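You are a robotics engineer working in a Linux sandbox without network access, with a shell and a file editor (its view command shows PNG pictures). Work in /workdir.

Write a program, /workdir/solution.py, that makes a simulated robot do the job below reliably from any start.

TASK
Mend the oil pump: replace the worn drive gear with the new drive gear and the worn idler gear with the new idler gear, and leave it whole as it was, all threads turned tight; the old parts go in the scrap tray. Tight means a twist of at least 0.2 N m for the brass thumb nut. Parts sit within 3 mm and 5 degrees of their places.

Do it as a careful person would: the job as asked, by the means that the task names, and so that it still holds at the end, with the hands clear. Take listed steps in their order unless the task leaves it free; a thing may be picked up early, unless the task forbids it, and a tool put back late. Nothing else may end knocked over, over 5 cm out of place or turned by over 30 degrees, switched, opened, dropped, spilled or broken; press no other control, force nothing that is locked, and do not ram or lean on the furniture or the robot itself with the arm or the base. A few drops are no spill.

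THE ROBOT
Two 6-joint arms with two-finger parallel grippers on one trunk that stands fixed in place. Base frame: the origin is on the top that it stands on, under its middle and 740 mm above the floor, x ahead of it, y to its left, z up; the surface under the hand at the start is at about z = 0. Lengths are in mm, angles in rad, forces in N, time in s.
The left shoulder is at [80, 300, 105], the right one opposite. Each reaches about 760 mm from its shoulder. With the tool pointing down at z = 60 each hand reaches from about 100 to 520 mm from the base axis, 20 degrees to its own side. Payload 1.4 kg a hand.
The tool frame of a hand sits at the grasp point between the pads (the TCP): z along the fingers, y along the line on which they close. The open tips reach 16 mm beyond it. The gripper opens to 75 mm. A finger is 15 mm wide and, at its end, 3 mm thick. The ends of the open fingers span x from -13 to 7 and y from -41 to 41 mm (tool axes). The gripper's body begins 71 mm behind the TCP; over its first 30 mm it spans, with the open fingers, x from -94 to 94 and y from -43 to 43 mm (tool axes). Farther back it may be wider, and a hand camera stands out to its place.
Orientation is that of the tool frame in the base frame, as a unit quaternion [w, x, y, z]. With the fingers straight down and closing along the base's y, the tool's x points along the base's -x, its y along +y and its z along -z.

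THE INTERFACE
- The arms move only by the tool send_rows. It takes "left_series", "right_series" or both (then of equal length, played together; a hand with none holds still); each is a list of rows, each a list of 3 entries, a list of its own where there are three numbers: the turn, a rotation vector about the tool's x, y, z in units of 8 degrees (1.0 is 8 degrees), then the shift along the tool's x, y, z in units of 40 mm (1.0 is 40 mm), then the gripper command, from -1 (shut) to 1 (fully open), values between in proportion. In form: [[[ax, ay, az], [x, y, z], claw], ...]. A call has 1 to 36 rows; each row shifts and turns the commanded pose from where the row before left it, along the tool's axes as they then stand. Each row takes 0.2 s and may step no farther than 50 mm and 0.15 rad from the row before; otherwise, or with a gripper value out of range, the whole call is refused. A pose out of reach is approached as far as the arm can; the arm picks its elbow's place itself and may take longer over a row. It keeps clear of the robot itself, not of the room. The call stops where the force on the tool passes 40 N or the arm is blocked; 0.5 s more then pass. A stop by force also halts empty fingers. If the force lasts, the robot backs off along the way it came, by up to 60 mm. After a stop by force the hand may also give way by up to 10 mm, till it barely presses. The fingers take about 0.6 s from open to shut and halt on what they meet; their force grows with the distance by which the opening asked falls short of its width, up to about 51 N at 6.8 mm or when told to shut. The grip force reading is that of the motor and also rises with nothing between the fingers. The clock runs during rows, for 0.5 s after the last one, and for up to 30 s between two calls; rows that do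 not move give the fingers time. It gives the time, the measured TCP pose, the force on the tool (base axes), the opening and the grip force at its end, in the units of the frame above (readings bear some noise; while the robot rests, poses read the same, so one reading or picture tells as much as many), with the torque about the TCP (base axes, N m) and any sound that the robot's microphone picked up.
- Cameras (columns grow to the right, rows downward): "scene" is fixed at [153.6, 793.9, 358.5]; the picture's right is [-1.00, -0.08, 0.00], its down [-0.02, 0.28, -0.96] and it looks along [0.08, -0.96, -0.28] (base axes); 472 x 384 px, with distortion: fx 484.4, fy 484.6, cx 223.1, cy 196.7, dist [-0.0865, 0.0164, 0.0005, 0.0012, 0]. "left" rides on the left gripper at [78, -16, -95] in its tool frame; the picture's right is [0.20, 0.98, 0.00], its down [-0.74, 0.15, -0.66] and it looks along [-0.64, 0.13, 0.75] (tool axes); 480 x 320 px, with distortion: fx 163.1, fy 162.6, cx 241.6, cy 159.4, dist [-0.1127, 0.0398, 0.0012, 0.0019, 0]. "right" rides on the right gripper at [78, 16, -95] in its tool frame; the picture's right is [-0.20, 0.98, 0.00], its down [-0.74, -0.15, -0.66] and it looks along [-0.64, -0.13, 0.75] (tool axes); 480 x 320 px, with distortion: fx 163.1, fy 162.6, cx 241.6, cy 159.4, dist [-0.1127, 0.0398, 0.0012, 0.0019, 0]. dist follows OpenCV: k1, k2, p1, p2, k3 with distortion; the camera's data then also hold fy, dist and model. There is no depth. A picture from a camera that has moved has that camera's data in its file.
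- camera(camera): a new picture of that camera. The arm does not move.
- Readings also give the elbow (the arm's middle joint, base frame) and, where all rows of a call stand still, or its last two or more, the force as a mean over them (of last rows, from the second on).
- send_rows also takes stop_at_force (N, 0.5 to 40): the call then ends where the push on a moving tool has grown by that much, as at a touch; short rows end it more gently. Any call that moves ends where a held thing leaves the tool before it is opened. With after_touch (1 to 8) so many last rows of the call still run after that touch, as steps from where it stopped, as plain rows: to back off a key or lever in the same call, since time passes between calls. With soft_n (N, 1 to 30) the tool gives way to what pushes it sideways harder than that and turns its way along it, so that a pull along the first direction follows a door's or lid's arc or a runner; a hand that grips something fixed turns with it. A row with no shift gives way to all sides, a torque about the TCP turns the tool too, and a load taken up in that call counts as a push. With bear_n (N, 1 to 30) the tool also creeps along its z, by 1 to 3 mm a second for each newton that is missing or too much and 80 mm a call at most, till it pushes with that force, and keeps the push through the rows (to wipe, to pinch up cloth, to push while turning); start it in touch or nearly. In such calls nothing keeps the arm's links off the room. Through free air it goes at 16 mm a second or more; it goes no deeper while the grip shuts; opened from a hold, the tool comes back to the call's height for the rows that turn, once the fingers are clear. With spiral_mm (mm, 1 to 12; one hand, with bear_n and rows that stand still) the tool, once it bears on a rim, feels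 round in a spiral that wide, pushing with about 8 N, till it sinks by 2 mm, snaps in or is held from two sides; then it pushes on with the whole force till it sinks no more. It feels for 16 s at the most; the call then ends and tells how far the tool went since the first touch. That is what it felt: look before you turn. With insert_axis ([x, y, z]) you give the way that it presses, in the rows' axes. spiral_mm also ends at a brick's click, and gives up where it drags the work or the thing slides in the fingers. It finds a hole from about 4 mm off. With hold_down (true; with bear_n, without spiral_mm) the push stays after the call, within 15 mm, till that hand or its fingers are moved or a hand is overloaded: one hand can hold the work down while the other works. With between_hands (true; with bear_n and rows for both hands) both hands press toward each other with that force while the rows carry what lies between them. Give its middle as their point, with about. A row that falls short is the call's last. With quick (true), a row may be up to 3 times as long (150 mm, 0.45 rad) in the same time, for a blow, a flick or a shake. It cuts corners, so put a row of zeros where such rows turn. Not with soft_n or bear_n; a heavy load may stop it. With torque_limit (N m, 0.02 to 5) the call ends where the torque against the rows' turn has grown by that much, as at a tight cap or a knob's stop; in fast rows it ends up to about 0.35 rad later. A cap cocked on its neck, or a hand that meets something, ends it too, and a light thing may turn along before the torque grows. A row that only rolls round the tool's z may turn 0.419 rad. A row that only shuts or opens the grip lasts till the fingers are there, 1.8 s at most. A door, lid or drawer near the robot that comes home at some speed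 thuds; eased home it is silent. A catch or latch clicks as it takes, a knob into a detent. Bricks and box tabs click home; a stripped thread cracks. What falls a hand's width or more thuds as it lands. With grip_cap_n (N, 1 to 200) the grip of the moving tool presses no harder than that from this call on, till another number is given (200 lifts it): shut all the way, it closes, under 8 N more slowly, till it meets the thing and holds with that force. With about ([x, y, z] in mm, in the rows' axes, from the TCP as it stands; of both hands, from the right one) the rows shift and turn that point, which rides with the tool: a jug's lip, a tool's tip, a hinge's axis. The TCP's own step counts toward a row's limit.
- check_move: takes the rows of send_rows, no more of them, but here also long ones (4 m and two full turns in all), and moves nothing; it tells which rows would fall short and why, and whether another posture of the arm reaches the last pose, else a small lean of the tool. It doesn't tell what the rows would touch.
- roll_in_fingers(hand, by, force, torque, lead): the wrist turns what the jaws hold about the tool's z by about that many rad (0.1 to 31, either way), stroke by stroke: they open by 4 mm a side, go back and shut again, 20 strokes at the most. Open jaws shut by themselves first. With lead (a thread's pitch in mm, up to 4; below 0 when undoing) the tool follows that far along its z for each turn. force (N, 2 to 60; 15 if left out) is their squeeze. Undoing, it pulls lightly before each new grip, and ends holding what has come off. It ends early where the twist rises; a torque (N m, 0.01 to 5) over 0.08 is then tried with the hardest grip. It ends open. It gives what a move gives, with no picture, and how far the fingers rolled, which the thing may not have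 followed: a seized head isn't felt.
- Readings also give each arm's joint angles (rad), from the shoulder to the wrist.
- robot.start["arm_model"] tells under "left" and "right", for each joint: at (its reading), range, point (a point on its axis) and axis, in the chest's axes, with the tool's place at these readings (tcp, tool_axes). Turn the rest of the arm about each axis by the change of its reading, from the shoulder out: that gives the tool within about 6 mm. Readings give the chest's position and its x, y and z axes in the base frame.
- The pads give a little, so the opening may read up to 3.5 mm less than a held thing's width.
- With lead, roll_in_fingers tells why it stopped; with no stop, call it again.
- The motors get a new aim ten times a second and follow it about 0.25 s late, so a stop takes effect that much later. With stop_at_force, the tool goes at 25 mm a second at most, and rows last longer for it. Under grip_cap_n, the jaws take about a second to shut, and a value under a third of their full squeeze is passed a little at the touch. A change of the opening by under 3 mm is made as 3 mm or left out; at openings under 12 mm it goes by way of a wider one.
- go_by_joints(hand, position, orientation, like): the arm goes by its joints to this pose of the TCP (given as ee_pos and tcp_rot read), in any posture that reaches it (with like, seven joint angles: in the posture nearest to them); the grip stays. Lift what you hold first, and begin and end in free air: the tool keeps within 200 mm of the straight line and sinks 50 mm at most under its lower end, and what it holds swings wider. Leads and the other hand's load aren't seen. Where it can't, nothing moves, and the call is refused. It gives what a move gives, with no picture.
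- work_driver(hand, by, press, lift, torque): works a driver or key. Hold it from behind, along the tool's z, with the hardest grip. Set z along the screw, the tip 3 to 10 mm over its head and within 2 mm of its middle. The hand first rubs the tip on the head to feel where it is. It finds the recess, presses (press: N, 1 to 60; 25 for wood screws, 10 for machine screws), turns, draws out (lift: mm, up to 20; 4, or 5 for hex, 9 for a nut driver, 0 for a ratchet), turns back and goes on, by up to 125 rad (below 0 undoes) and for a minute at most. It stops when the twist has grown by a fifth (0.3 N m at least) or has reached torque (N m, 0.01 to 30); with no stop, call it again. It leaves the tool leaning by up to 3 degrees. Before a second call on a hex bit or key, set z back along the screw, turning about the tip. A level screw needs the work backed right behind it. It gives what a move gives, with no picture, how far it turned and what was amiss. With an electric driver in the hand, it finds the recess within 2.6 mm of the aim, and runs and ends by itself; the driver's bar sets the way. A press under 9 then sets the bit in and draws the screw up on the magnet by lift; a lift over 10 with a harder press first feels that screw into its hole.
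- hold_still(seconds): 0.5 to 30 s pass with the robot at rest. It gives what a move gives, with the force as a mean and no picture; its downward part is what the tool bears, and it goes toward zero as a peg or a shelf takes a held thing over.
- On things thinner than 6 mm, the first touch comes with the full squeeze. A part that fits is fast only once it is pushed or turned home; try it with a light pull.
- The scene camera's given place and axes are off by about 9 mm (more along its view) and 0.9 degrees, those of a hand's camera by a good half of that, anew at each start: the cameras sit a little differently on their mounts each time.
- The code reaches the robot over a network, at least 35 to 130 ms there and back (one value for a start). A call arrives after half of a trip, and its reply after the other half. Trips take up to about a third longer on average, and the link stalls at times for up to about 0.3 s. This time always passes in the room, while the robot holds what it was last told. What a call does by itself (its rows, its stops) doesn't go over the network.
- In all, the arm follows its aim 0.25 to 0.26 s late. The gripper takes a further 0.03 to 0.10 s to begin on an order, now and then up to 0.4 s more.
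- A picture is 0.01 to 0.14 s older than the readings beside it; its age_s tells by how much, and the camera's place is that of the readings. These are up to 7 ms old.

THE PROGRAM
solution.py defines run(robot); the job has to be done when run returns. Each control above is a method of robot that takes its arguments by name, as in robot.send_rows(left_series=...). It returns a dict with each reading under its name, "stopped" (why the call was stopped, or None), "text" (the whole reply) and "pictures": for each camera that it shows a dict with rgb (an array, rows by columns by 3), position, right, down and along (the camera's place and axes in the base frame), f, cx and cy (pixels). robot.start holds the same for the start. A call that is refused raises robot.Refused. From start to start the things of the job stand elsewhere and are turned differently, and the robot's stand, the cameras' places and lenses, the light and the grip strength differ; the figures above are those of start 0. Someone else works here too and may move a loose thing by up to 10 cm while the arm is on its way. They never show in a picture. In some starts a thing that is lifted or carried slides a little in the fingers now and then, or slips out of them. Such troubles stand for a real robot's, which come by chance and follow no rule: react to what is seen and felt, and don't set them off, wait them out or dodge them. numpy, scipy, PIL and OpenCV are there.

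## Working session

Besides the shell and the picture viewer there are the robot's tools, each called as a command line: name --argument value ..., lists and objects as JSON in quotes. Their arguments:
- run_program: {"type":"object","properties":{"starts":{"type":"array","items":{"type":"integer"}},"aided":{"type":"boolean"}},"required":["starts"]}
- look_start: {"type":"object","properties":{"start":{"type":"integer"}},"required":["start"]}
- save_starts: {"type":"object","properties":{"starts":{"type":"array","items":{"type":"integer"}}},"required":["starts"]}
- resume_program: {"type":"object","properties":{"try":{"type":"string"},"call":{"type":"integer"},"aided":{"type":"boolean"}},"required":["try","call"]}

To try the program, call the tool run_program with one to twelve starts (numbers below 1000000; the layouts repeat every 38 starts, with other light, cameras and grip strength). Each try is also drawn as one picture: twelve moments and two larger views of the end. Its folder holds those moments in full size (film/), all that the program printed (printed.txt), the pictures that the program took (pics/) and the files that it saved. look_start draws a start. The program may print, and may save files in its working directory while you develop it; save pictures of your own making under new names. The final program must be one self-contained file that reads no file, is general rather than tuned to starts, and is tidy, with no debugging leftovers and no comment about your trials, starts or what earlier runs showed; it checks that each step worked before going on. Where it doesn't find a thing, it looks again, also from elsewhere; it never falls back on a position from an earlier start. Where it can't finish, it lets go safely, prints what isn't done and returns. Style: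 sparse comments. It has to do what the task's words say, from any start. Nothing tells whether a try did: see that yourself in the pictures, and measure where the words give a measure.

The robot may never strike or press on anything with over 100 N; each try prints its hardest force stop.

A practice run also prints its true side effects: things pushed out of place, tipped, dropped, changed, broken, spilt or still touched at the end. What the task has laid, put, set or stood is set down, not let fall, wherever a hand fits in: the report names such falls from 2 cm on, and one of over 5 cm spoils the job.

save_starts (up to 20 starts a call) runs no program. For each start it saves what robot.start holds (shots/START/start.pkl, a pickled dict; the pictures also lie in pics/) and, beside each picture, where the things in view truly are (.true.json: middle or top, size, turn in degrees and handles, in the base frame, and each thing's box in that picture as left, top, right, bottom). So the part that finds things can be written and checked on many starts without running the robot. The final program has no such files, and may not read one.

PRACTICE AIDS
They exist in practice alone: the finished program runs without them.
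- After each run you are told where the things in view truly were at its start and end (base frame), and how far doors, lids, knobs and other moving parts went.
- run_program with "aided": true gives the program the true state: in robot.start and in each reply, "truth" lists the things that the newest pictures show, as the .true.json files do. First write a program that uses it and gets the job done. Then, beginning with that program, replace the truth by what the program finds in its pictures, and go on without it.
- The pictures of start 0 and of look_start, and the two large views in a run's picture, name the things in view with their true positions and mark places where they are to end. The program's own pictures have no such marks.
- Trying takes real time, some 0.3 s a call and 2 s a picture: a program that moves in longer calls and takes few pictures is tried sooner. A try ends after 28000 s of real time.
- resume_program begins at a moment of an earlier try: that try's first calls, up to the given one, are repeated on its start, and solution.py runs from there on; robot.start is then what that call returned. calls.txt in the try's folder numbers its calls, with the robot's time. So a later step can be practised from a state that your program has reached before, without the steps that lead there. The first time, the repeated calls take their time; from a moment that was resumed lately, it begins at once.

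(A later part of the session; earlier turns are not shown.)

```bash
cd /workdir && ls && ls src exp tools runs && cat src/a_geometry.py src/d_arm.py
```

```text
exp
pics
runs
shots
solution.py
src
start0
tools
view
exp:
__pycache__
e1.py
harness.py
kin.py
lib0.py
lib1.py
sol.py
x1.py
x2.py
x3.py
x4.py
x5.py
x6.py
x7.py

runs:
002_start1
004_start0
005_start0
006_start10
007_start0
008_start0
009_start0
010_start0
011_start0
012_start0
013_start0
014_start0

src:
a_geometry.py
b_vision.py
c_shapes.py
d_arm.py
e_parts.py

tools:
build.py
dev.py
layouts.py
pics.py
refine.py
sheet.py
vt.py
"""Mends the oil pump: nuts and cover off, worn gears to the scrap tray, new gears in, cover and nuts on.

The arms are soft and their readings coarse, so every precise step is steered by fitting the edges
of the parts' shapes to the hand cameras' pictures. Lengths are in mm, angles in rad.
"""
import itertools

import cv2
import numpy as np
from scipy.spatial.transform import Rotation

inv = np.linalg.inv
norm = np.linalg.norm
rad = np.radians
UP = np.array([0.0, 0.0, 1.0])


class Trouble(Exception):
    """A step could not be done."""


# ---------------------------------------------------------------- poses

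def rot(vector):
    return cv2.Rodrigues(np.asarray(vector, float))[0]


def rotvec(m):
    axis = np.array([m[2, 1] - m[1, 2], m[0, 2] - m[2, 0], m[1, 0] - m[0, 1]])
    size, cosine = norm(axis), m[0, 0] + m[1, 1] + m[2, 2] - 1
    if cosine < -1.9:
        return Rotation.from_matrix(m).as_rotvec()
    return axis * np.arctan2(size, cosine) / max(size, 1e-12)


def frame(place=(0, 0, 0), axes=None):
    pose = np.eye(4)
    pose[:3, 3] = place
    if axes is not None:
        pose[:3, :3] = axes
    return pose


def spin(angle):
    return rot([0, 0, angle])


def upright(place, yaw=0.0):
    return frame(place, spin(yaw))


def yaw_of(pose):
    return np.arctan2(pose[1, 0] - pose[0, 1], pose[0, 0] + pose[1, 1])


def wrap(angle, period=2 * np.pi):
    return (angle + period / 2) % period - period / 2


def apply(pose, points):
    return np.asarray(points, float) @ pose[:3, :3].T + pose[:3, 3]


def shifted(pose, by):
    return frame(by) @ pose


def nudged(pose, step):
    """The pose shifted by step[:3] and turned about its own origin by step[3:], both in outer axes."""
    return frame(pose[:3, 3] + step[:3], rot(step[3:]) @ pose[:3, :3])


def gap(start, end):
    """The step that nudges start onto end."""
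    return np.r_[end[:3, 3] - start[:3, 3], rotvec(end[:3, :3] @ start[:3, :3].T)]


def unit(vectors):
    return vectors / np.maximum(norm(vectors, axis=-1, keepdims=True), 1e-9)


def cross_matrix(v):
    return np.array([[0, -v[2], v[1]], [v[2], 0, -v[0]], [-v[1], v[0], 0]])



# ---------------------------------------------------------------- arms

SIDES = ("left", "right")
JOINTS = [0, 1, 3, 4, 5, 6]
DOWN = np.diag([-1.0, 1.0, -1.0])
OPEN = 75.0


def pointing(place, heading, lean=0.0):
    """A tool pose with the fingers down, the camera looking toward heading, the fingers leaning that way."""
    return frame(place, spin(heading) @ rot([0, -lean, 0]) @ DOWN)


class Chain:
    """An arm's joints."""

    def __init__(self, model, chest):
        self.rest, self.limits = np.array(model["at"])[JOINTS], np.array(model["range"])[JOINTS].T
        self.points, self.axes = np.array(model["point"])[JOINTS] + chest, unit(np.array(model["axis"])[JOINTS])
        u, _, v = np.linalg.svd(np.array(model["tool_axes"]).T)
        self.tool = frame(np.add(model["tcp"], chest), u @ v)
        self.foot = self.points[0] * [1, 1, 0]

    def links(self, q):
        """The tool's pose, and a point on and the direction of each joint's axis."""
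        turned, moved, points, axes = np.eye(3), np.zeros(3), np.empty((6, 3)), np.empty((6, 3))
        for i, angle in enumerate(q - self.rest):
            points[i], axes[i] = turned @ self.points[i] + moved, turned @ self.axes[i]
            turned = turned @ rot(self.axes[i] * angle)
            moved = points[i] - turned @ self.points[i]
        return frame(moved, turned) @ self.tool, points, axes

    def pose(self, q):
        return self.links(q)[0]

    def jacobian(self, q):
        pose, points, axes = self.links(q)
        return pose, np.vstack([np.cross(axes, pose[:3, 3] - points).T, axes.T])

    def seed(self, goal):
        wrist = apply(goal, apply(inv(self.tool), self.points[5])) - self.foot
        tool = self.points[5] - self.foot
        q = np.array([self.rest[0], 0.3, 1.4, 1.3, np.pi / 2, 0.0])
        q[0] += self.axes[0, 2] * wrap(np.arctan2(wrist[1], wrist[0]) - np.arctan2(tool[1], tool[0]))
        pose, _, axes = self.links(q)
        q[5] = axes[5, 2] * wrap(np.arctan2(*goal[1::-1, 1]) - np.arctan2(*pose[1::-1, 1]))
        return q

    def solve(self, goal, q=None, spare=0.005):
        """Joint angles for a pose. At the joints' limits the place is kept and the tool leans."""
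        low, high = self.limits[0] + spare, self.limits[1] - spare
        q = (self.seed(goal) if q is None else q).clip(low, high)
        weights = np.array([1, 1, 1, 20, 20, 20.0])
        for _ in range(40):
            pose, jacobian = self.jacobian(q)
            error, jacobian, free = gap(pose, goal) * weights, jacobian * weights[:, None], np.ones(6, bool)
            for _ in range(3):
                part = jacobian * free
                step = np.linalg.solve(part.T @ part + 0.5 * np.eye(6), part.T @ error)
                stuck = ((q <= low) & (step < 0)) | ((q >= high) & (step > 0))
                if not stuck.any():
                    break
                free &= ~stuck
            size = np.abs(step).max()
            q = (q + step * min(1, 0.3 / max(size, 1e-9))).clip(low, high)
            if size < 1e-4:
                break
        return q


class Arm:
    """Moves one arm by true poses: it allows for the readings' errors and leads the joints over their friction."""

    DRAG = np.array([8, 21, 18, 22, 19, 13]) * 1e-3

    def __init__(self, robot, side):
        self.robot, self.side = robot, side
        self.chain = Chain(robot.start["arm_model"][side], np.array(robot.start["chest position"]))
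        self.errors = np.zeros(6)
        self.tool_error = np.eye(4)
        self.lead = np.array([-self.DRAG, self.DRAG])
        self.opening = OPEN
        self.q = self.chain.rest
        self.note(robot.start)
        self.aim, self.goal = self.chain.pose(self.q), self.q
        self.given_mount = inv(self.aim) @ Picture(robot.start["pictures"][side]).pose
        self.mount = self.given_mount

    def note(self, reply):
        self.reply = reply
        w, x, y, z = reply[self.side + "_tcp_rot"]
        read = frame(reply[self.side + "_ee_pos"], Rotation.from_quat([x, y, z, w]).as_matrix())
        angles = np.array(reply[self.side + "_joint angles"])[JOINTS]
        self.q = (self.chain.solve(read, angles, -0.1) + angles) / 2
        self.width, self.force = reply[self.side + "_width"], np.array(reply[self.side + "_force"])
        return reply

    def pose_at(self, q):
        return self.chain.pose(q + self.errors) @ self.tool_error

    @property
    def pose(self):
        return self.pose_at(self.q)

    def solve(self, goal, q=None, spare=0.03):
        """Joint readings for a true pose."""
        q = self.chain.solve(goal @ inv(self.tool_error), None if q is None else q + self.errors, -0.1)
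        for _ in range(2):
            read = self.chain.pose(q - self.errors)
            read[:3, 3] += goal[:3, 3] - self.pose_at(q - self.errors)[:3, 3]
            q = self.chain.solve(read, q - self.errors, spare) + self.errors
        return q - self.errors

    def line(self, start, end, step):
        """Joint readings along a straight line of the tool."""
        a, b = self.chain.pose(start)[:3, 3], self.chain.pose(end)[:3, 3]
        count = max(1, int(np.ceil(max(norm(b - a) / step, np.abs(end - start).max() / min(0.13, step / 80)))))
        path = []
        for share in np.arange(1, count) / count:
            q = start + share * (end - start)
            path.append(self.chain.solve(frame(a + share * (b - a), self.chain.pose(q)[:3, :3]), q, 0.02))
        return path + [end]

    def send(self, steps, **options):
        """Plays aims (poses) and openings (numbers). False if the robot stopped the call."""
        rows, longest = [], 3 if options.get("quick") else 1
        for aim in steps:
            if np.isscalar(aim):
                self.opening, aim = aim, self.aim
            step = gap(self.aim, aim)
            count = int(max(norm(step[:3]) / 49, norm(step[3:]) / 0.147) / longest) + 1
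            for _ in range(count):
                shift, turn = step.reshape(2, 3) @ self.aim[:3, :3] / count
                rows.append([(turn / rad(8)).round(6).tolist(), (shift / 40).round(6).tolist(),
                             2 * self.opening / OPEN - 1])
                self.aim = nudged(self.aim, step / count)
        for first in range(0, len(rows), 36):
            self.note(self.robot.send_rows(**{self.side + "_series": rows[first:first + 36]}, **options))
            if self.reply["stopped"]:
                return False
        return True

    def aim_for(self, q):
        return self.chain.pose(q.clip(self.chain.limits[0] + 0.004, self.chain.limits[1] - 0.004))

    def follow(self, path, learn=False, ease=True, **options):
        """Plays joint readings and openings, then eases the aim to where no joint creeps."""
        middle = self.lead.mean(0)
        at, way, steps = self.q, np.zeros(6), []
        for q in path:
            if np.isscalar(q):
                steps.append(q)
                continue
            moving = np.abs(q - at) > 0.0012
            way, at, self.goal = np.where(moving, np.sign(q - at), way), np.where(moving, q, at), q
            steps.append(self.aim_for(at + np.select([way < 0, way > 0], self.lead, middle)))
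        if ease:
            steps += [steps[-1], self.aim_for(self.goal + middle)]
        done = self.send(steps, **options)
        if done and learn:
            self.lead += 0.3 * (self.goal - self.q).clip(-0.01, 0.01) * np.array([way < 0, way > 0])
        return done

    def move(self, goal, step=40.0, within=None, **options):
        end = self.solve(goal, self.q if norm(gap(self.pose, goal)[3:]) < 0.5 else None)
        done = self.follow(self.line(self.q, end, step), learn=True, **options)
        for _ in range(4 if within else 0):
            miss = gap(self.pose, self.pose_at(end))
            if not done or (norm(miss[:3]) < within and norm(miss[3:]) < within / 80):
                break
            done = self.follow([end], **options)
        return done

    def relax(self):
        """Sets the aim anew to where the arm is, after the robot has moved it by itself."""
        self.aim = self.aim_for(self.q + self.lead.mean(0))
        x, y, z, w = Rotation.from_matrix(self.aim[:3, :3]).as_quat()
        self.note(self.robot.go_by_joints(hand=self.side, position=self.aim[:3, 3].tolist(), orientation=[w, x, y, z]))

    def grip(self, opening, **options):
        return self.send([opening], **options)

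    def look(self):
        raw = self.robot.camera(camera=self.side)["pictures"][self.side]
        picture = Picture(raw)
        self.q = self.chain.solve(picture.pose @ inv(self.given_mount), self.q, -0.1)
        picture.pose = self.pose @ self.mount
        picture.hand = [(Finger, self.pose @ at) for at in Finger.poses(self.width)]
        return picture

    def find_mount(self, openings=(OPEN, 45.0, 20.0)):
        """Finds where the camera truly sits from the fingers in its picture."""
        pictures = []
        for opening in openings:
            self.grip(opening)
            pictures.append((self.look(), self.width))
            pictures[-1][0].pose = self.given_mount
        steps = np.arange(-18, 18.1, 1.5)
        shifts, score = np.array(list(itertools.product(steps, repeat=3))), 0
        for picture, width in pictures:
            edges = Finger.outline(width, picture.eye)[::4]
            normals, pixels = edges.in_picture(picture)[1], picture.project(edges.points + shifts[:, None])
            light = np.ascontiguousarray(picture.maps[..., 0])
            rise = picture.read(pixels + 2 * normals, light) - picture.read(pixels - 2 * normals, light)
            score += rise.clip(-0.2, 0.4).mean(1)
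        views = [(p, lambda pose, p=p, w=w: Finger.outline(w, apply(inv(pose), p.eye))) for p, w in pictures]
        fit = fit_edges(frame(shifts[score.argmax()]), views, spread_of(6, 0.5))
        self.mount = inv(fit.pose) @ self.given_mount
        return fit.support


class Survey:
    """A Kalman filter for the pump's place and both arms' reading errors, fed by fits of the pump.

    Each arm has lasting joint errors, a tool error, and joint errors that hold only near one posture.
    """

    LOCAL = np.array([2.5, 2, 2, 2.5, 2.5, 2.5]) * 1e-3

    def __init__(self, arms, pump, doubt=25.0):
        self.arms = arms
        self.first = {arm: 3 + 18 * i for i, arm in enumerate(arms)}
        self.postures = {arm: arm.q for arm in arms}
        self.state = np.r_[pump[:2, 3], yaw_of(pump), np.zeros(36)]
        one = np.r_[np.full(6, 0.025), 1.0, 1.0, 1.5, 0.005, 0.01, 0.005, self.LOCAL]
        self.spread = np.diag(np.r_[doubt, doubt, doubt / 200, one, one] ** 2)

    @property
    def pump(self):
        return upright([*self.state[:2], 0], self.state[2])

    def publish(self):
        for arm, i in self.first.items():
            arm.errors = self.state[i:i + 6] + self.state[i + 12:i + 18]
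            arm.tool_error = nudged(np.eye(4), self.state[i + 6:i + 12])

    def age(self, arm):
        keep = np.exp(-0.02 - norm(arm.q - self.postures[arm]) / 0.7)
        self.postures[arm] = arm.q
        local = np.arange(12, 18) + self.first[arm]
        self.state[local] *= keep
        self.spread[local] *= keep
        self.spread[:, local] *= keep
        self.spread[local, local] += (1 - keep ** 2) * self.LOCAL ** 2
        self.publish()

    def slopes(self, arm, point):
        """How the apparent pose of a thing at that point changes with the state."""
        pose, jacobian = arm.chain.jacobian(arm.q + arm.errors)
        carry = -np.eye(6)
        carry[:3, 3:] = cross_matrix(point - pose[:3, 3])
        slopes, i = np.zeros((6, len(self.state))), self.first[arm]
        slopes[:, i:i + 18] = carry @ np.c_[jacobian, np.kron(np.eye(2), pose[:3, :3]), jacobian]
        return slopes

    def doubt(self, arm):
        slopes = self.slopes(arm, self.pump[:3, 3])
        slopes[[0, 1, 5], [0, 1, 2]] = 1
        return slopes, slopes @ self.spread @ slopes.T

    def update(self, arm, fit):
        slopes, expected = self.doubt(arm)
        noise = inv(fit.information + inv(spread_of(50, 20)))
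        gain = self.spread @ slopes.T @ inv(expected + noise)
        self.state += gain @ gap(self.pump, fit.pose)
        self.spread -= gain @ slopes @ self.spread
        self.spread = (self.spread + self.spread.T) / 2
        self.publish()
```

```bash
cd /workdir && cat src/b_vision.py src/c_shapes.py src/e_parts.py
```

```text
# ---------------------------------------------------------------- pictures and edge fitting

ANY, YELLOW_IN, YELLOW_OUT, DARK_IN, RED_IN = range(5)


class Picture:
    """A picture as three maps (light, yellow, red) with its lens and the camera's pose."""

    def __init__(self, raw, pose=None):
        self.rgb = np.asarray(raw["rgb"])
        r, g, b = np.moveaxis(self.rgb.astype(np.float32), 2, 0)
        total = r + g + b + 30
        self.maps = np.dstack([2 * np.sqrt(total / 300), 2 * (r + g - 2 * b) / total, 3 * (r - g) / total])
        self.focal = np.array([raw["f"], raw.get("fy", raw["f"])], float)
        self.centre = np.array([raw["cx"], raw["cy"]], float)
        self.dist = np.array(raw.get("dist", [0] * 5), float)
        self.size = np.array(self.rgb.shape[1::-1])
        if pose is None:
            u, _, v = np.linalg.svd(np.array([raw["right"], raw["down"], raw["along"]]).T)
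            pose = frame(raw["position"], u @ v)
        self.pose = pose
        self.hand = []

    @property
    def eye(self):
        return self.pose[:3, 3]

    def project(self, points):
        """Pixels of points; those behind the camera or far to its side land outside the picture."""
        local = (np.asarray(points, float) - self.eye) @ self.pose[:3, :3]
        depth = np.maximum(local[..., 2], 1e-3)
        x, y = local[..., 0] / depth, local[..., 1] / depth
        k1, k2, p1, p2 = self.dist[:4]
        r = np.minimum(x * x + y * y, 4.0)
        s = 1 + k1 * r + k2 * r * r
        bent = np.stack([x * s + 2 * p1 * x * y + p2 * r + 2 * p2 * np.minimum(x * x, 4),
                         y * s + 2 * p2 * x * y + p1 * r + 2 * p1 * np.minimum(y * y, 4)], -1)
        pixels = bent * self.focal + self.centre
        return np.where((local[..., 2:] > 5) & (np.abs(x) + np.abs(y) < 5)[..., None], pixels, -999.0)

    def rays(self, pixels):
        lens = np.array([[self.focal[0], 0, self.centre[0]], [0, self.focal[1], self.centre[1]], [0, 0, 1]])
        flat = cv2.undistortPointsIter(np.asarray(pixels, float).reshape(-1, 1, 2), lens, self.dist, None, None,
                                       (3, 30, 1e-7)).reshape(-1, 2)
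        return np.c_[flat, np.ones(len(flat))] @ self.pose[:3, :3].T

    def on_level(self, pixels, z):
        rays = self.rays(pixels)
        return self.eye + rays * ((z - self.eye[2]) / np.minimum(rays[:, 2], -1e-3))[:, None]

    def shows(self, pixels, border=3):
        return ((pixels > border) & (pixels < self.size - 1 - border)).all(-1)

    def read(self, pixels, image=None):
        image = self.maps if image is None else image
        flat = np.asarray(pixels, np.float32).reshape(-1, 2)
        rows = -(-len(flat) // 1024)
        padded = np.zeros((rows * 1024, 2), np.float32)
        padded[:len(flat)] = flat
        values = cv2.remap(image, padded.reshape(rows, 1024, 2), None, cv2.INTER_LINEAR,
                           borderMode=cv2.BORDER_REPLICATE)
        return values.reshape(rows * 1024, -1)[:len(flat)].reshape(np.shape(pixels)[:-1] + image.shape[2:])


class Edges:
    """Points on edges, each with the edge's direction (inside to its left) and its kind."""

    def __init__(self, points, along, outward, kind):
        self.points, self.along, self.outward = (np.asarray(a, float) for a in (points, along, outward))
        self.kind = np.broadcast_to(kind, len(self.points))

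    @staticmethod
    def join(parts):
        return Edges(*(np.concatenate([getattr(p, key) for p in parts])
                       for key in ("points", "along", "outward", "kind")))

    @staticmethod
    def line(corners, outward, kind, spacing=2.0):
        corners = np.asarray(corners, float)
        length = np.r_[0, np.cumsum(norm(np.diff(corners, axis=0), axis=1))]
        count = max(1, round(length[-1] / spacing))
        at = (np.arange(count) + 0.5) * length[-1] / count

        def sample(s):
            return np.stack([np.interp(s, length, c) for c in corners.T], -1)

        along = unit(sample(at + 0.3) - sample(at - 0.3))
        out = np.cross(along, UP) if outward is None else np.broadcast_to(outward, along.shape)
        return Edges(sample(at), along, out, kind)

    def __len__(self):
        return len(self.points)

    def __getitem__(self, which):
        return Edges(self.points[which], self.along[which], self.outward[which], self.kind[which])

    def moved(self, pose):
        axes = pose[:3, :3].T
        return Edges(apply(pose, self.points), self.along @ axes, self.outward @ axes, self.kind)

    def in_picture(self, picture):
        """Pixels and outward normals."""
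        pixels = picture.project(self.points)
        along = unit(picture.project(self.points + 0.1 * self.along) - pixels)
        normals = along[:, ::-1] * [1, -1]
        side = ((picture.project(self.points + 0.1 * self.outward) - pixels) * normals).sum(1)
        return pixels, normals * np.where(side < 0, -1, 1)[:, None]


def contrast(change, kind):
    """How much a change of the maps from inside to outside looks like an edge of that kind."""
    light, yellow, red = np.moveaxis(change, -1, 0)
    plain = np.sqrt(light ** 2 + 0.5 * yellow ** 2 + 0.5 * red ** 2)
    return np.select([kind == YELLOW_IN, kind == YELLOW_OUT, kind == DARK_IN, kind == RED_IN],
                     [-yellow, yellow, light, -red], plain).clip(0)


def seek(picture, pixels, normals, kind, reach):
    """Offset along each normal to the best edge within reach, and that edge's contrast."""
    steps = np.arange(-reach - 1.5, reach + 1.51, 0.5)
    line = pixels[:, None] + steps[:, None] * normals[:, None]
    across = 0.7 * normals[:, None, ::-1] * [1, -1]
    profile = (picture.read(line - across) + picture.read(line + across)) / 2
    strength = contrast(profile[:, 4:] - profile[:, :-4], kind[:, None])
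    before, here, after = strength[:, :-2], strength[:, 1:-1], strength[:, 2:]
    steps = steps[3:-3]
    peaks = np.where((here >= before) & (here > after), here, 0)
    best = (np.sqrt(peaks) * np.exp(-0.5 * (steps / reach) ** 2)).argmax(1)
    rows = np.arange(len(best))
    before, here, after = before[rows, best], here[rows, best], after[rows, best]
    fine = 0.25 * (after - before) / np.maximum(2 * here - before - after, 1e-6)
    return steps[best] + fine.clip(-0.3, 0.3), peaks[rows, best]


class Fit:
    """A fitted pose, the information on it (as of nudged) and the share of its edges that were found."""

    def __init__(self, pose, information, support, count):
        self.pose, self.information, self.support, self.count = pose, information, support, count


def fit_edges(pose, views, spread, reaches=(4, 3, 2, 1.5, 1.5)):
    """Fits a pose to edges. views: (picture, function of the pose that gives the visible edges in its frame).

    spread is the covariance of the first guess.
    """
    guess, prior = pose, inv(spread)
    information, found, count, shown = np.zeros((6, 6)), 0.0, 0, None
    for turn, reach in enumerate(reaches):
        if turn % 2 == 0:
            shown = [edges(pose) for _, edges in views]
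        slopes, offsets, weights = [np.zeros((0, 6))], [np.zeros(0)], [np.zeros(0)]
        for (picture, _), local in zip(views, shown):
            if not len(local):
                continue
            edges = local.moved(pose)
            pixels, normals = edges.in_picture(picture)
            offset, strength = seek(picture, pixels, normals, edges.kind, reach)
            pull = np.stack([((picture.project(edges.points + 0.1 * e) - pixels) * normals).sum(1) / 0.1
                             for e in np.eye(3)], -1)
            slopes.append(np.c_[pull, np.cross(edges.points - pose[:3, 3], pull)])
            offsets.append(offset)
            weights.append((strength / 0.2 - 0.15).clip(0, 1) * picture.shows(pixels))
        slope, offset, weight = np.concatenate(slopes), np.concatenate(offsets), np.concatenate(weights)
        step, back = np.zeros(6), gap(pose, guess)
        for scale in (reach, 0.5 * reach, 0.35 * reach, 0.35 * reach):
            trust = weight / (1 + ((offset - slope @ step) / scale) ** 2) ** 2
            information = (slope.T * trust) @ slope / (0.8 * reach) ** 2
            step = np.linalg.solve(information + prior, (slope.T * trust) @ offset / (0.8 * reach) ** 2 + prior @ back)
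        pose = nudged(pose, step)
        count = len(offset)
        found = (np.minimum(3 * weight, 1) * (np.abs(offset - slope @ step) < 0.8)).sum()
    return Fit(pose, information, found / max(count, 1), count)


def spread_of(shift, turn):
    """A covariance from standard deviations in mm and degrees."""
    return np.diag(np.r_[np.broadcast_to(shift, 3), rad(np.broadcast_to(turn, 3))] ** 2 + 1e-12)


# ---------------------------------------------------------------- shapes

def disc(radius, x=0.0, y=0.0):
    a = np.linspace(0, 2 * np.pi, 48, endpoint=False)
    return np.c_[x + radius * np.cos(a), y + radius * np.sin(a)]


def box(x0, x1, y0, y1):
    return np.array([[x0, y0], [x1, y0], [x1, y1], [x0, y1]], float)


def hull(*outlines):
    return cv2.convexHull(np.vstack(outlines).astype(np.float32))[:, 0].astype(float)


def rim(outline, z, kind=ANY, spacing=2.0):
    closed = np.vstack([outline, outline[:1]])
    return Edges.line(np.c_[closed, np.full(len(closed), z)], None, kind, spacing)


class Shape:
    """Upright prisms (outline, foot, top, kind of its outline or None), further rims, and holes (outline, floor)."""

    GRID = 0.25

    def __init__(self, prisms, rims=(), holes=(), spacing=1.5):
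        self.prisms, self.rims = prisms, list(rims)
        self.ends = [(rim(outline, top, kind, spacing), rim(outline, foot, kind, spacing))
                     for outline, foot, top, kind in prisms if kind is not None]
        corners = np.vstack([p[0] for p in prisms])
        self.low = np.r_[corners.min(0) - 2, min(p[1] for p in prisms)]
        self.high = np.r_[corners.max(0) + 2, max(p[2] for p in prisms)]
        cells = tuple(np.ceil((self.high - self.low)[1::-1] / self.GRID).astype(int) + 1)
        self.foot, self.top = np.full(cells, 1e3, np.float32), np.full(cells, -1e3, np.float32)
        for outline, foot, top, _ in prisms:
            inside = self.raster(outline)
            self.foot[inside] = np.minimum(self.foot[inside], foot)
            self.top[inside] = np.maximum(self.top[inside], top)
        for outline, floor in holes:
            inside = self.raster(outline)
            self.top[inside] = np.minimum(self.top[inside], floor)
        kernel = cv2.getStructuringElement(cv2.MORPH_ELLIPSE, (5, 5))
        self.top, self.foot = cv2.erode(self.top, kernel) - 0.3, cv2.dilate(self.foot, kernel) - 0.01

    def raster(self, outline):
        mask = np.zeros(self.top.shape, np.uint8)
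        cv2.fillPoly(mask, [np.round((outline - self.low[:2]) / self.GRID * 16).astype(np.int32)], 1, shift=4)
        return mask > 0

    def holds(self, points):
        i = ((points[..., 0] - self.low[0]) / self.GRID + 0.5).clip(0, self.top.shape[1] - 1).astype(int)
        j = ((points[..., 1] - self.low[1]) / self.GRID + 0.5).clip(0, self.top.shape[0] - 1).astype(int)
        return (points[..., 2] < self.top[j, i]) & (points[..., 2] > self.foot[j, i])

    def edges(self, eye):
        """Rims, and the upright lines where flanks turn away from the eye."""
        parts = list(self.rims)
        for top, foot in self.ends:
            facing = ((eye - top.points) * top.outward).sum(1) > 0
            parts += [top[~facing], foot[facing]]
            if top.kind[0] == ANY:
                parts.append(top[facing])
        for outline, foot, top, kind in self.prisms:
            if kind is None:
                continue
            sides = np.roll(outline, -1, 0) - outline
            normals = unit(sides[:, ::-1] * [1, -1])
            facing = ((eye[:2] - outline) * normals).sum(1) > 0
            convex = (np.roll(normals, 1, 0) * sides).sum(1) < 0
            for i in np.flatnonzero((facing != np.roll(facing, 1)) & convex):
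                ends = [[*outline[i], foot + 0.7], [*outline[i], top - 0.7]]
                parts.append(Edges.line(ends, [*(normals[i] + normals[i - 1]), 0], kind, 1.5))
        return Edges.join(parts)


def hidden(points, eye, shape, pose):
    """Which points a shape at that pose hides from the eye."""
    back = inv(pose)
    points, eye = apply(back, points), apply(back, eye)
    ray = eye - points
    ray[np.abs(ray) < 1e-6] = 1e-6
    a, b = (shape.low - points) / ray, (shape.high - points) / ray
    enter, leave = np.minimum(a, b).max(1).clip(0), np.maximum(a, b).min(1).clip(None, 1)
    result = np.zeros(len(points), bool)
    through = np.flatnonzero(leave > enter)
    if len(through):
        at = enter[through, None] + (leave - enter)[through, None] * np.linspace(0, 1, 70) ** 1.5
        result[through] = shape.holds(points[through, None] + at[..., None] * ray[through, None]).any(1)
    return result


class Finger:
    """The finger on the +y side of the tool, its pad at y = 0."""

    Z = np.array([14.7, 6.7, -1.3, -7.3, -16.3, -31.3, -43.3, -62.0, -75.0])
    OUTER = np.array([2.68, 4.18, 5.64, 6.48, 9.12, 15.54, 20.5, 27.0, 27.0])
    INNER = np.array([0.0, 0.17, 0.26, 0.69, 1.27, 2.21, 3.07, 4.0, 4.0])
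    BACK = np.array([-4.0, -12.3, -19.3, -24.8, -33.2, -46.9, -58.5, -100.0, -100.0])
    FRONT = 6.2
    low, high = np.array([-100.0, -0.5, -75.0]), np.array([8.0, 29.0, 16.0])

    @classmethod
    def holds(cls, points):
        x, y, z = np.moveaxis(points, -1, 0)
        outer, inner, back = (np.interp(-z, -cls.Z, side) for side in (cls.OUTER, cls.INNER, cls.BACK))
        return (x < cls.FRONT + 1.5) & (x > back - 1.5) & (y > inner - 0.5) & (y < outer + 1.5)

    @classmethod
    def poses(cls, width):
        return [frame([0, side * width / 2, 0], np.diag([1.0, side, 1.0])) for side in (1, -1)]

    @classmethod
    def outline(cls, width, eye):
        """The edges of both fingers against the bench, in the tool's frame."""
        z, parts = cls.Z[:7], []
        for side, pose in zip((1, -1), cls.poses(width)):
            lines = [Edges.line(np.c_[cls.FRONT + 0 * z, cls.OUTER[:7], z], [0, 1, 0], DARK_IN, 1.5),
                     Edges.line([[cls.FRONT, 0.5, z[0]], [cls.FRONT, 2.2, z[0]]], UP, DARK_IN, 0.8)]
            if width / 2 - side * eye[1] > 12:
                lines.append(Edges.line(np.c_[cls.BACK[:7], cls.INNER[:7], z], [0, -1, 0], DARK_IN, 1.5))
            parts.append(Edges.join(lines).moved(pose))
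        return Edges.join(parts)


def visible(picture, edges, others):
    """Which of these edges show, with others (shape, pose) and the picture's own hand about."""
    shown = picture.shows(picture.project(edges.points))
    for shape, pose in list(others) + picture.hand:
        index = np.flatnonzero(shown)
        shown[index] = ~hidden(edges.points[index], picture.eye, shape, pose)
    return shown


def view_of(picture, parts, others=()):
    """A view for fit_edges of parts (shape, pose in the fitted frame) among others (shape, pose)."""

    def edges(pose):
        placed = [(shape, pose @ inner) for shape, inner in parts]
        local = Edges.join([shape.edges(apply(inv(at), picture.eye)).moved(inner)
                            for (shape, at), (_, inner) in zip(placed, parts)])
        return local[visible(picture, local.moved(pose), placed + list(others))]

    return picture, edges



# ---------------------------------------------------------------- the pump's parts

STUDS = (62.0, -62.0)
BORES = {"drive": 16.0, "idler": -16.0}
LENGTHS = {"drive": 68.0, "idler": 49.0}
GEAR_SEAT, DECK, NUT_SEAT, STUD_TOP = 35.0, 69.0, 87.2, 97.0
STUB, GEAR_FACE, TOOTH, PITCH = 10.0, 33.7, np.pi / 5, 1.25
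BODY = hull(*(disc(27, 0, y) for y in BORES.values()), *(disc(12, 0, y) for y in STUDS))
BOLTS = [(x, y) for x in (-38.55, 38.55) for y in (-83.35, 83.35)]


def pocket_rim(y):
    edges = rim(disc(19.15, 0, y), DECK, DARK_IN, 1.5)
    return edges[edges.points[:, 1] / y > 0.03]


def gear_shape(length):
    flank = np.array([[12.05, 2.5], [15.5, 2.0], [18.8, 0.75]])
    tooth = np.vstack([flank * [1, -1], flank[::-1]])
    teeth = np.vstack([tooth @ spin(k * TOOTH)[:2, :2].T for k in range(10)])
    shaft = Shape([(disc(5.5), GEAR_FACE, length - 0.7, ANY)], spacing=1.2)
    return [(Shape([(teeth, STUB, GEAR_FACE, ANY), (disc(5.5), 0, STUB, None)], spacing=1.2), np.eye(4)),
            (shaft, np.eye(4))]


JIG = Shape([(box(-49.5, 49.5, -94.05, 94.05), 1.3, 7.9, YELLOW_IN), (BODY, 8, 44, None),
             (box(-50, 0, -10, 10), 20, 44, None), (box(0, 80, -6, 6), 15, 44, None), (disc(24, 75), 10, 16, None)]
            + [(disc(5.5, *at), 8, 13, None) for at in BOLTS],
            [rim(box(-47.6, -37.05, -35.3, 35.3), 8.1, YELLOW_OUT)]
            + [rim(disc(7.47, *at), 9.15, YELLOW_OUT, 1.5) for at in BOLTS], spacing=2.5)
HOUSING = Shape([(BODY, 40, DECK, None)] + [(disc(4, 0, y), DECK, STUD_TOP, None) for y in STUDS],
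                [rim(BODY, DECK)] + [pocket_rim(y) for y in BORES.values()],
                [(disc(19.2, 0, y), GEAR_SEAT + STUB) for y in BORES.values()])
PUMP = [(JIG, np.eye(4)), (HOUSING, np.eye(4))]
COVER = [(Shape([(BODY, 0, 10.2, ANY)] + [(disc(12.4, 0, y), 10.2, 18.2, ANY) for y in BORES.values()]
                + [(disc(10.5, 0, y), 10.2, 18.2, ANY) for y in STUDS],
                [rim(disc(7.1, 0, BORES["idler"]), 18.5, YELLOW_IN, 1), rim(disc(6.1, 0, BORES["drive"]), 18.2, ANY, 1)]
                + [rim(disc(4.45, 0, y), 18.2, ANY, 1) for y in STUDS], spacing=2.0), np.eye(4))]
NUT = [(Shape([(disc(13.55), 6.45, 16, YELLOW_IN), (disc(8), 0, 6.45, None)], [rim(disc(4.0), 16, DARK_IN, 1)],
              spacing=1.2), np.eye(4))]
GEARS = {kind: gear_shape(length) for kind, length in LENGTHS.items()}


def placed(parts, pose):
    return [(shape, pose @ inner) for shape, inner in parts]
```

```bash
cd /workdir && cat exp/harness.py exp/e1.py exp/x7.py tools/dev.py tools/build.py tools/pics.py
```

```text
"""Development only: records calls, keeps checkpoints."""
import pickle,glob,os,json,traceback,numpy as np
np.set_printoptions(precision=2,suppress=True,linewidth=200)
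DEG=np.array([1,1,1,57.296,57.296,57.296])
REC=None
def _rec(): return REC
class Rec:
    def __init__(s,robot):
        global REC
        REC=s;s.robot=robot;s.start=robot.start;s.Refused=robot.Refused;s.n=0;s.log=[];s.shots=[];s.truth={};s.last=None
        s.seen(robot.start)
    def __reduce__(s): return (_rec,())
    def seen(s,r):
        t=r.get('truth')
        if t: s.raw_truth=t
    def __getattr__(s,name):
        f=getattr(s.robot,name)
        def call(**k):
            r=f(**k);s.n+=1;s.seen(r)
            s.log.append((s.n,name,k,{a:b for a,b in r.items() if a!='pictures'}))
            if name!='camera' and 'time_s' in r: s.last=r
            return r
        return call
    def keep(s,tag,picture,**k):
        s.shots.append(dict(tag=tag,n=s.n,rgb=picture.rgb,pose=picture.pose.copy(),raw=dict(f=picture.focal[0],fy=picture.focal[1],cx=picture.centre[0],cy=picture.centre[1],dist=picture.dist),hand=list(picture.hand),truth=getattr(s,'raw_truth',None),**k))
    def checkpoint(s,name,state):
        pickle.dump((s.n,state),open(f'ck_{name}.pkl','wb'));print('CHECKPOINT',name,'call',s.n)
    def restore(s,run,name):
        s.n,state=pickle.load(open(glob.glob(f'/workdir/runs/{run}*/ck_{name}.pkl')[0],'rb'));return state
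    def save(s): pickle.dump(dict(log=s.log,shots=s.shots),open('data.pkl','wb'))
def guarded(f):
    def run(robot):
        rec=Rec(robot)
        try: f(rec)
        except Exception: print(traceback.format_exc())
        finally: rec.save()
    return run
def show(tag,a,goal=None):
    from sol import gap
    r=a.reply;h=a.side
    print(f"[{REC.n} {r['time_s']}] {tag} {h[0]}",a.pose[:3,3],'' if goal is None else gap(goal,a.pose)*DEG,'F',r[h+'_force'],r[h+'_torque'],'w',r[h+'_width'],r[h+'_grip_force'],r['stopped'] or '')
def extra(r):
    "the reply's text without the plain readings"
    return ' | '.join(l for l in r['text'].split('\n') if not l.startswith(('left_','right_','chest','time_s')))
def tr(*names):
    for t in REC.raw_truth:
        if any(n in t['name'] for n in names): print('      truth',t['name'],t.get('centre',t.get('top')),'yaw',t.get('yaw'),'tilt',t.get('tilt'),t.get('foot_top_z'))
from sol import *
from harness import *
CLOSED=PUMP+placed(COVER,frame([0,0,DECK]))+[placed(NUT,frame([0,y,NUT_SEAT]))[0] for y in STUDS]
def sight(rec,a,S,parts,tag='pump',held=()):
    S.age(a);p=a.look();_,D=S.doubt(a)
    sd=np.sqrt(np.diag(D))
    wide=sd[:3].max()>2.5
    f=fit_edges(S.pump,[view_of(p,parts,placed(held,a.pose))],4*D+spread_of(2,.5),(12,10,8,6,4,3,2,1.5,1.5) if wide else (5,4,3,2,1.5,1.5))
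    print('   sight',tag,gap(S.pump,f.pose)*DEG,'exp',sd*DEG,round(f.support,2),f.count)
    if f.support>.5: S.update(a,f)
    p.pose=a.pose@a.mount;p.hand=[(Finger,a.pose@at) for at in Finger.poses(a.width)]
    rec.keep(tag,p,q=a.q,side=a.side,pump=S.pump,tool=a.pose,fit=gap(S.pump,f.pose))
    return p
def setup(rec,pump,sides=('right',)):
    arms={s:Arm(rec,s) for s in SIDES}
    for s,a in arms.items():
        y=a.chain.foot[1]
        a.move(pointing([250,y,160],0,-.1))
        if s in sides:
            print('mount',a.find_mount(),a.mount[:3,3]-a.given_mount[:3,3]);a.grip(OPEN)
    S=Survey(list(arms.values()),frame(pump),5)
    for s in sides:
        a=arms[s];d=np.array(pump)-a.chain.foot;h=np.arctan2(d[1],d[0])
        for dh,back,ln in((0,30,.1),(.9,10,0),(-.9,10,0),(0,0,0)):
            G=pointing(np.array(pump)+[0,0,150]-back*unit(d),h+dh,ln);a.move(G);show('view',a,G);sight(rec,a,S,CLOSED)
        print(S.pump[:3,3],S.state[2],a.errors*1e3,gap(np.eye(4),a.tool_error)*DEG)
    return arms,S
def arc(a,centre,h0,h1,z0,z1,rate):
    n=int(np.ceil(abs(h1-h0)/rate));q=None;P=[]
    for s in np.linspace(0,1,n+1)[1:]:
        q=a.solve(pointing([*centre[:2],z0+s*(z1-z0)],h0+s*(h1-h0))@frame([1.5,0,0]),q);P.append(q)
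    return P
def snap(rec,a,S,tag):
    p=a.look();rec.keep(tag,p,q=a.q,side=a.side,pump=S.pump,tool=a.pose,width=a.width);return p
def unscrew(rec,a,S,y,lo,hi,parts):
    c=apply(S.pump,[0,y,0]);N=lambda z,h:pointing([*c[:2],z],h)@frame([1.5,0,0])
    z=108;h=(lo+hi)/2
    a.grip(45);a.move(N(135,h));sight(rec,a,S,parts);a.move(N(z,h),step=8);sight(rec,a,S,parts)
    turned=0
    for i in range(24):
        dz=(hi-lo)/2/np.pi*1.25
        a.follow([45.]+arc(a,c,h,lo,z,z,.4)+[arc(a,c,lo-.01,lo,z,z,1)[0],0.]+arc(a,c,lo,hi,z,z+dz,.35),quick=True);h=hi;z+=dz;show('turn',a,N(z,hi));turned+=hi-lo
        if turned>30:
            z0=a.pose[2,3]
            a.follow([a.solve(shifted(a.pose,[0,0,7]),a.q)],ease=False);show('pull',a,N(z0,hi))
            if a.pose[2,3]-z0>4.5: break
    print('turned',turned/2/np.pi)
    a.move(N(z+20,hi),step=8)
def put(rec,a,S,G):
    a.move(shifted(G,[0,0,max(25,a.pose[2,3]-G[2,3])]));a.move(shifted(G,[0,0,25]));snap(rec,a,S,'above')
    a.move(shifted(G,[0,0,6]),step=8);show('near',a,G)
    a.follow(a.line(a.q,a.solve(shifted(G,[0,0,-5]),a.q),3),ease=False);show('touch',a,G)
    snap(rec,a,S,'down');a.relax();show('relaxed',a,G);a.grip(min(75,a.width+18));snap(rec,a,S,'let')
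    a.move(shifted(a.pose,[0,0,30]),step=10);snap(rec,a,S,'left')

def fit_gear(p,kind,guess,sp,others=(),phase=False):
    best=None
    for ph in (np.arange(6)*TOOTH/6 if phase else [0]):
        f=fit_edges(guess@upright([0,0,0],ph),[view_of(p,GEARS[kind],others)],sp,(5,4,3,2,1.5,1.5) if phase else (3,2,1.5,1.5))
        if best is None or f.support>best.support: best=f
    return best
def pick_gear(rec,a,S,kind,at,h,lean=0,yaw=0):
    "returns the gear in the tool frame"
    T=upright([*at,0],yaw);zg=53
    G=lambda z:pointing([*T[:2,3],z],h,lean)
    a.move(G(max(a.pose[2,3],100)));a.grip(50.);a.move(G(90))
    for z in (72,zg):
        p=snap(rec,a,S,'gear');f=fit_gear(p,kind,T,spread_of([4,4,1.5],[.3,.3,4]));T=f.pose
        print('   gear',T[:3,3],np.degrees(rotvec(T[:3,:3])),round(f.support,2))
        a.move(G(z+T[2,3]),step=6,within=1)
    p=snap(rec,a,S,'gear');f=fit_gear(p,kind,T,spread_of([2,2,1],[.3,.3,2]));T=f.pose;print('   gear',T[:3,3],np.degrees(rotvec(T[:3,:3])),round(f.support,2))
    H=inv(a.pose)@T;print('   before',H[:3,3])
    a.grip(0.);show('grip',a)
    H=inv(a.pose)@T;H[1,3]=0
    a.move(shifted(a.pose,[0,0,20]),step=6)
    return in_hand(rec,a,S,kind,H)
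def in_hand(rec,a,S,kind,H,p=None):
    p=p or snap(rec,a,S,'held');sp=np.eye(6);R=a.pose[:3,:3];K=np.kron(np.eye(2),R)
    f=fit_gear(p,kind,a.pose@H,K@spread_of([1.5,.5,.7],[.5,1,3])@K.T);H=inv(a.pose)@f.pose
    print('   in hand',H[:3,3],'tilt',np.degrees(f.pose[:2,2]),'yaw',np.degrees(yaw_of(f.pose)).round(1),'world',f.pose[:3,3],round(f.support,2),'sd',np.sqrt(np.diag(inv(f.information+1e-6*np.eye(6))))*DEG)
    return H
from e1 import *
@guarded
def run(rec):
    arms,S=rec.restore('013','empty');a=arms['right']
    H=pick_gear(rec,a,S,'idler',[194,-235],.3,0,rad(-59));tr('new idler')
    a.move(shifted(a.pose,[0,0,70]))
    def at(y,z,h,d=(0,0)):
        T=pointing([0,0,0],h);g=T@H
        return upright(apply(S.pump,[d[0],y+d[1],z]),yaw_of(g))@inv(H)
    def err(y): 
        g=inv(S.pump)@a.pose@H;return np.r_[apply(g,[0,0,STUB])-[0,y,DECK],np.degrees(g[:2,2])]
    a.move(at(16,85,.5));p=sight(rec,a,S,PUMP,'hover',placed(GEARS['idler'],H));H=in_hand(rec,a,S,'idler',H,p);tr('new idler')
    a.move(at(16,63,.5),step=6);p=sight(rec,a,S,PUMP,'hover',placed(GEARS['idler'],H));H=in_hand(rec,a,S,'idler',H,p);tr('new idler');print(err(16))
    rec.checkpoint('hover',(arms,S,H))
    for d in ((0,0),(0,0),(.7,0),(-.7,0),(0,.7),(1.5,0),(0,1.5)):
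        a.move(at(16,61.5,.5,d),step=6,within=.5);print('TRY',d,err(16))
        a.follow(a.line(a.q,a.solve(at(16,52,.5,d),a.q),2),ease=False);show('down',a);print('     ',err(16))
        p=sight(rec,a,S,PUMP,'down',placed(GEARS['idler'],H));in_hand(rec,a,S,'idler',H,p);print('     ',err(16));tr('new idler')
        a.move(at(16,64,.5),step=5)
import sys;sys.path.insert(0,'/workdir/tools')
import vt,pickle,glob,json
from vt import sheet,load,zoom,qR,ortho,circ
for f in sorted(glob.glob('/workdir/src/*.py')): exec(compile(open(f).read(),f,'exec'))
np.set_printoptions(precision=2,suppress=True,linewidth=190)
DEG=np.array([1,1,1,57.296,57.296,57.296])
sys.path.insert(0,'/workdir/exp')
def data(run): return pickle.load(open(glob.glob(f'/workdir/runs/{run}*/data.pkl')[0],'rb'))
def pic_of(s):
    p=Picture(dict(s['raw'],rgb=s['rgb']),s['pose'].copy());p.hand=[(Finger if getattr(a,'__name__','')=='Finger' else a,b) for a,b in s['hand']];return p
def crop(s,centre,r=60,k=3,pts=()):
    p=pic_of(s);c=p.project(centre)
    c=np.clip(c,[r,r],p.size-r)
    return zoom(dict(rgb=p.rgb),(c[0]-r,c[1]-r,c[0]+r,c[1]+r),k,[(p.project(P),col) for P,col in pts])
import glob,sys
src=''.join(open(f).read() for f in sorted(glob.glob('/workdir/src/*.py')))
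open('/workdir/exp/sol.py','w').write(src)
if len(sys.argv)>1:
    if sys.argv[1]=='final': open('/workdir/solution.py','w').write(src)
    else: open('/workdir/solution.py','w').write(f"import sys\nsys.path.insert(0,'/workdir/exp')\n"+open(f'/workdir/exp/{sys.argv[1]}.py').read())
"usage: pics.py run idx cols scale [x0,y0,x1,y1]"
exec(open('/workdir/tools/dev.py').read())
D=data(sys.argv[1])['shots'];n=len(D)
idx=[i for i in eval(sys.argv[2]) if i<n]
b=eval(sys.argv[5]) if len(sys.argv)>5 else None
sheet([zoom(D[i],b,float(sys.argv[4])) for i in idx],'a',int(sys.argv[3]),1,[f"{i} {D[i]['tag']} #{D[i]['n']}" for i in idx])
print(n,'shots')
```

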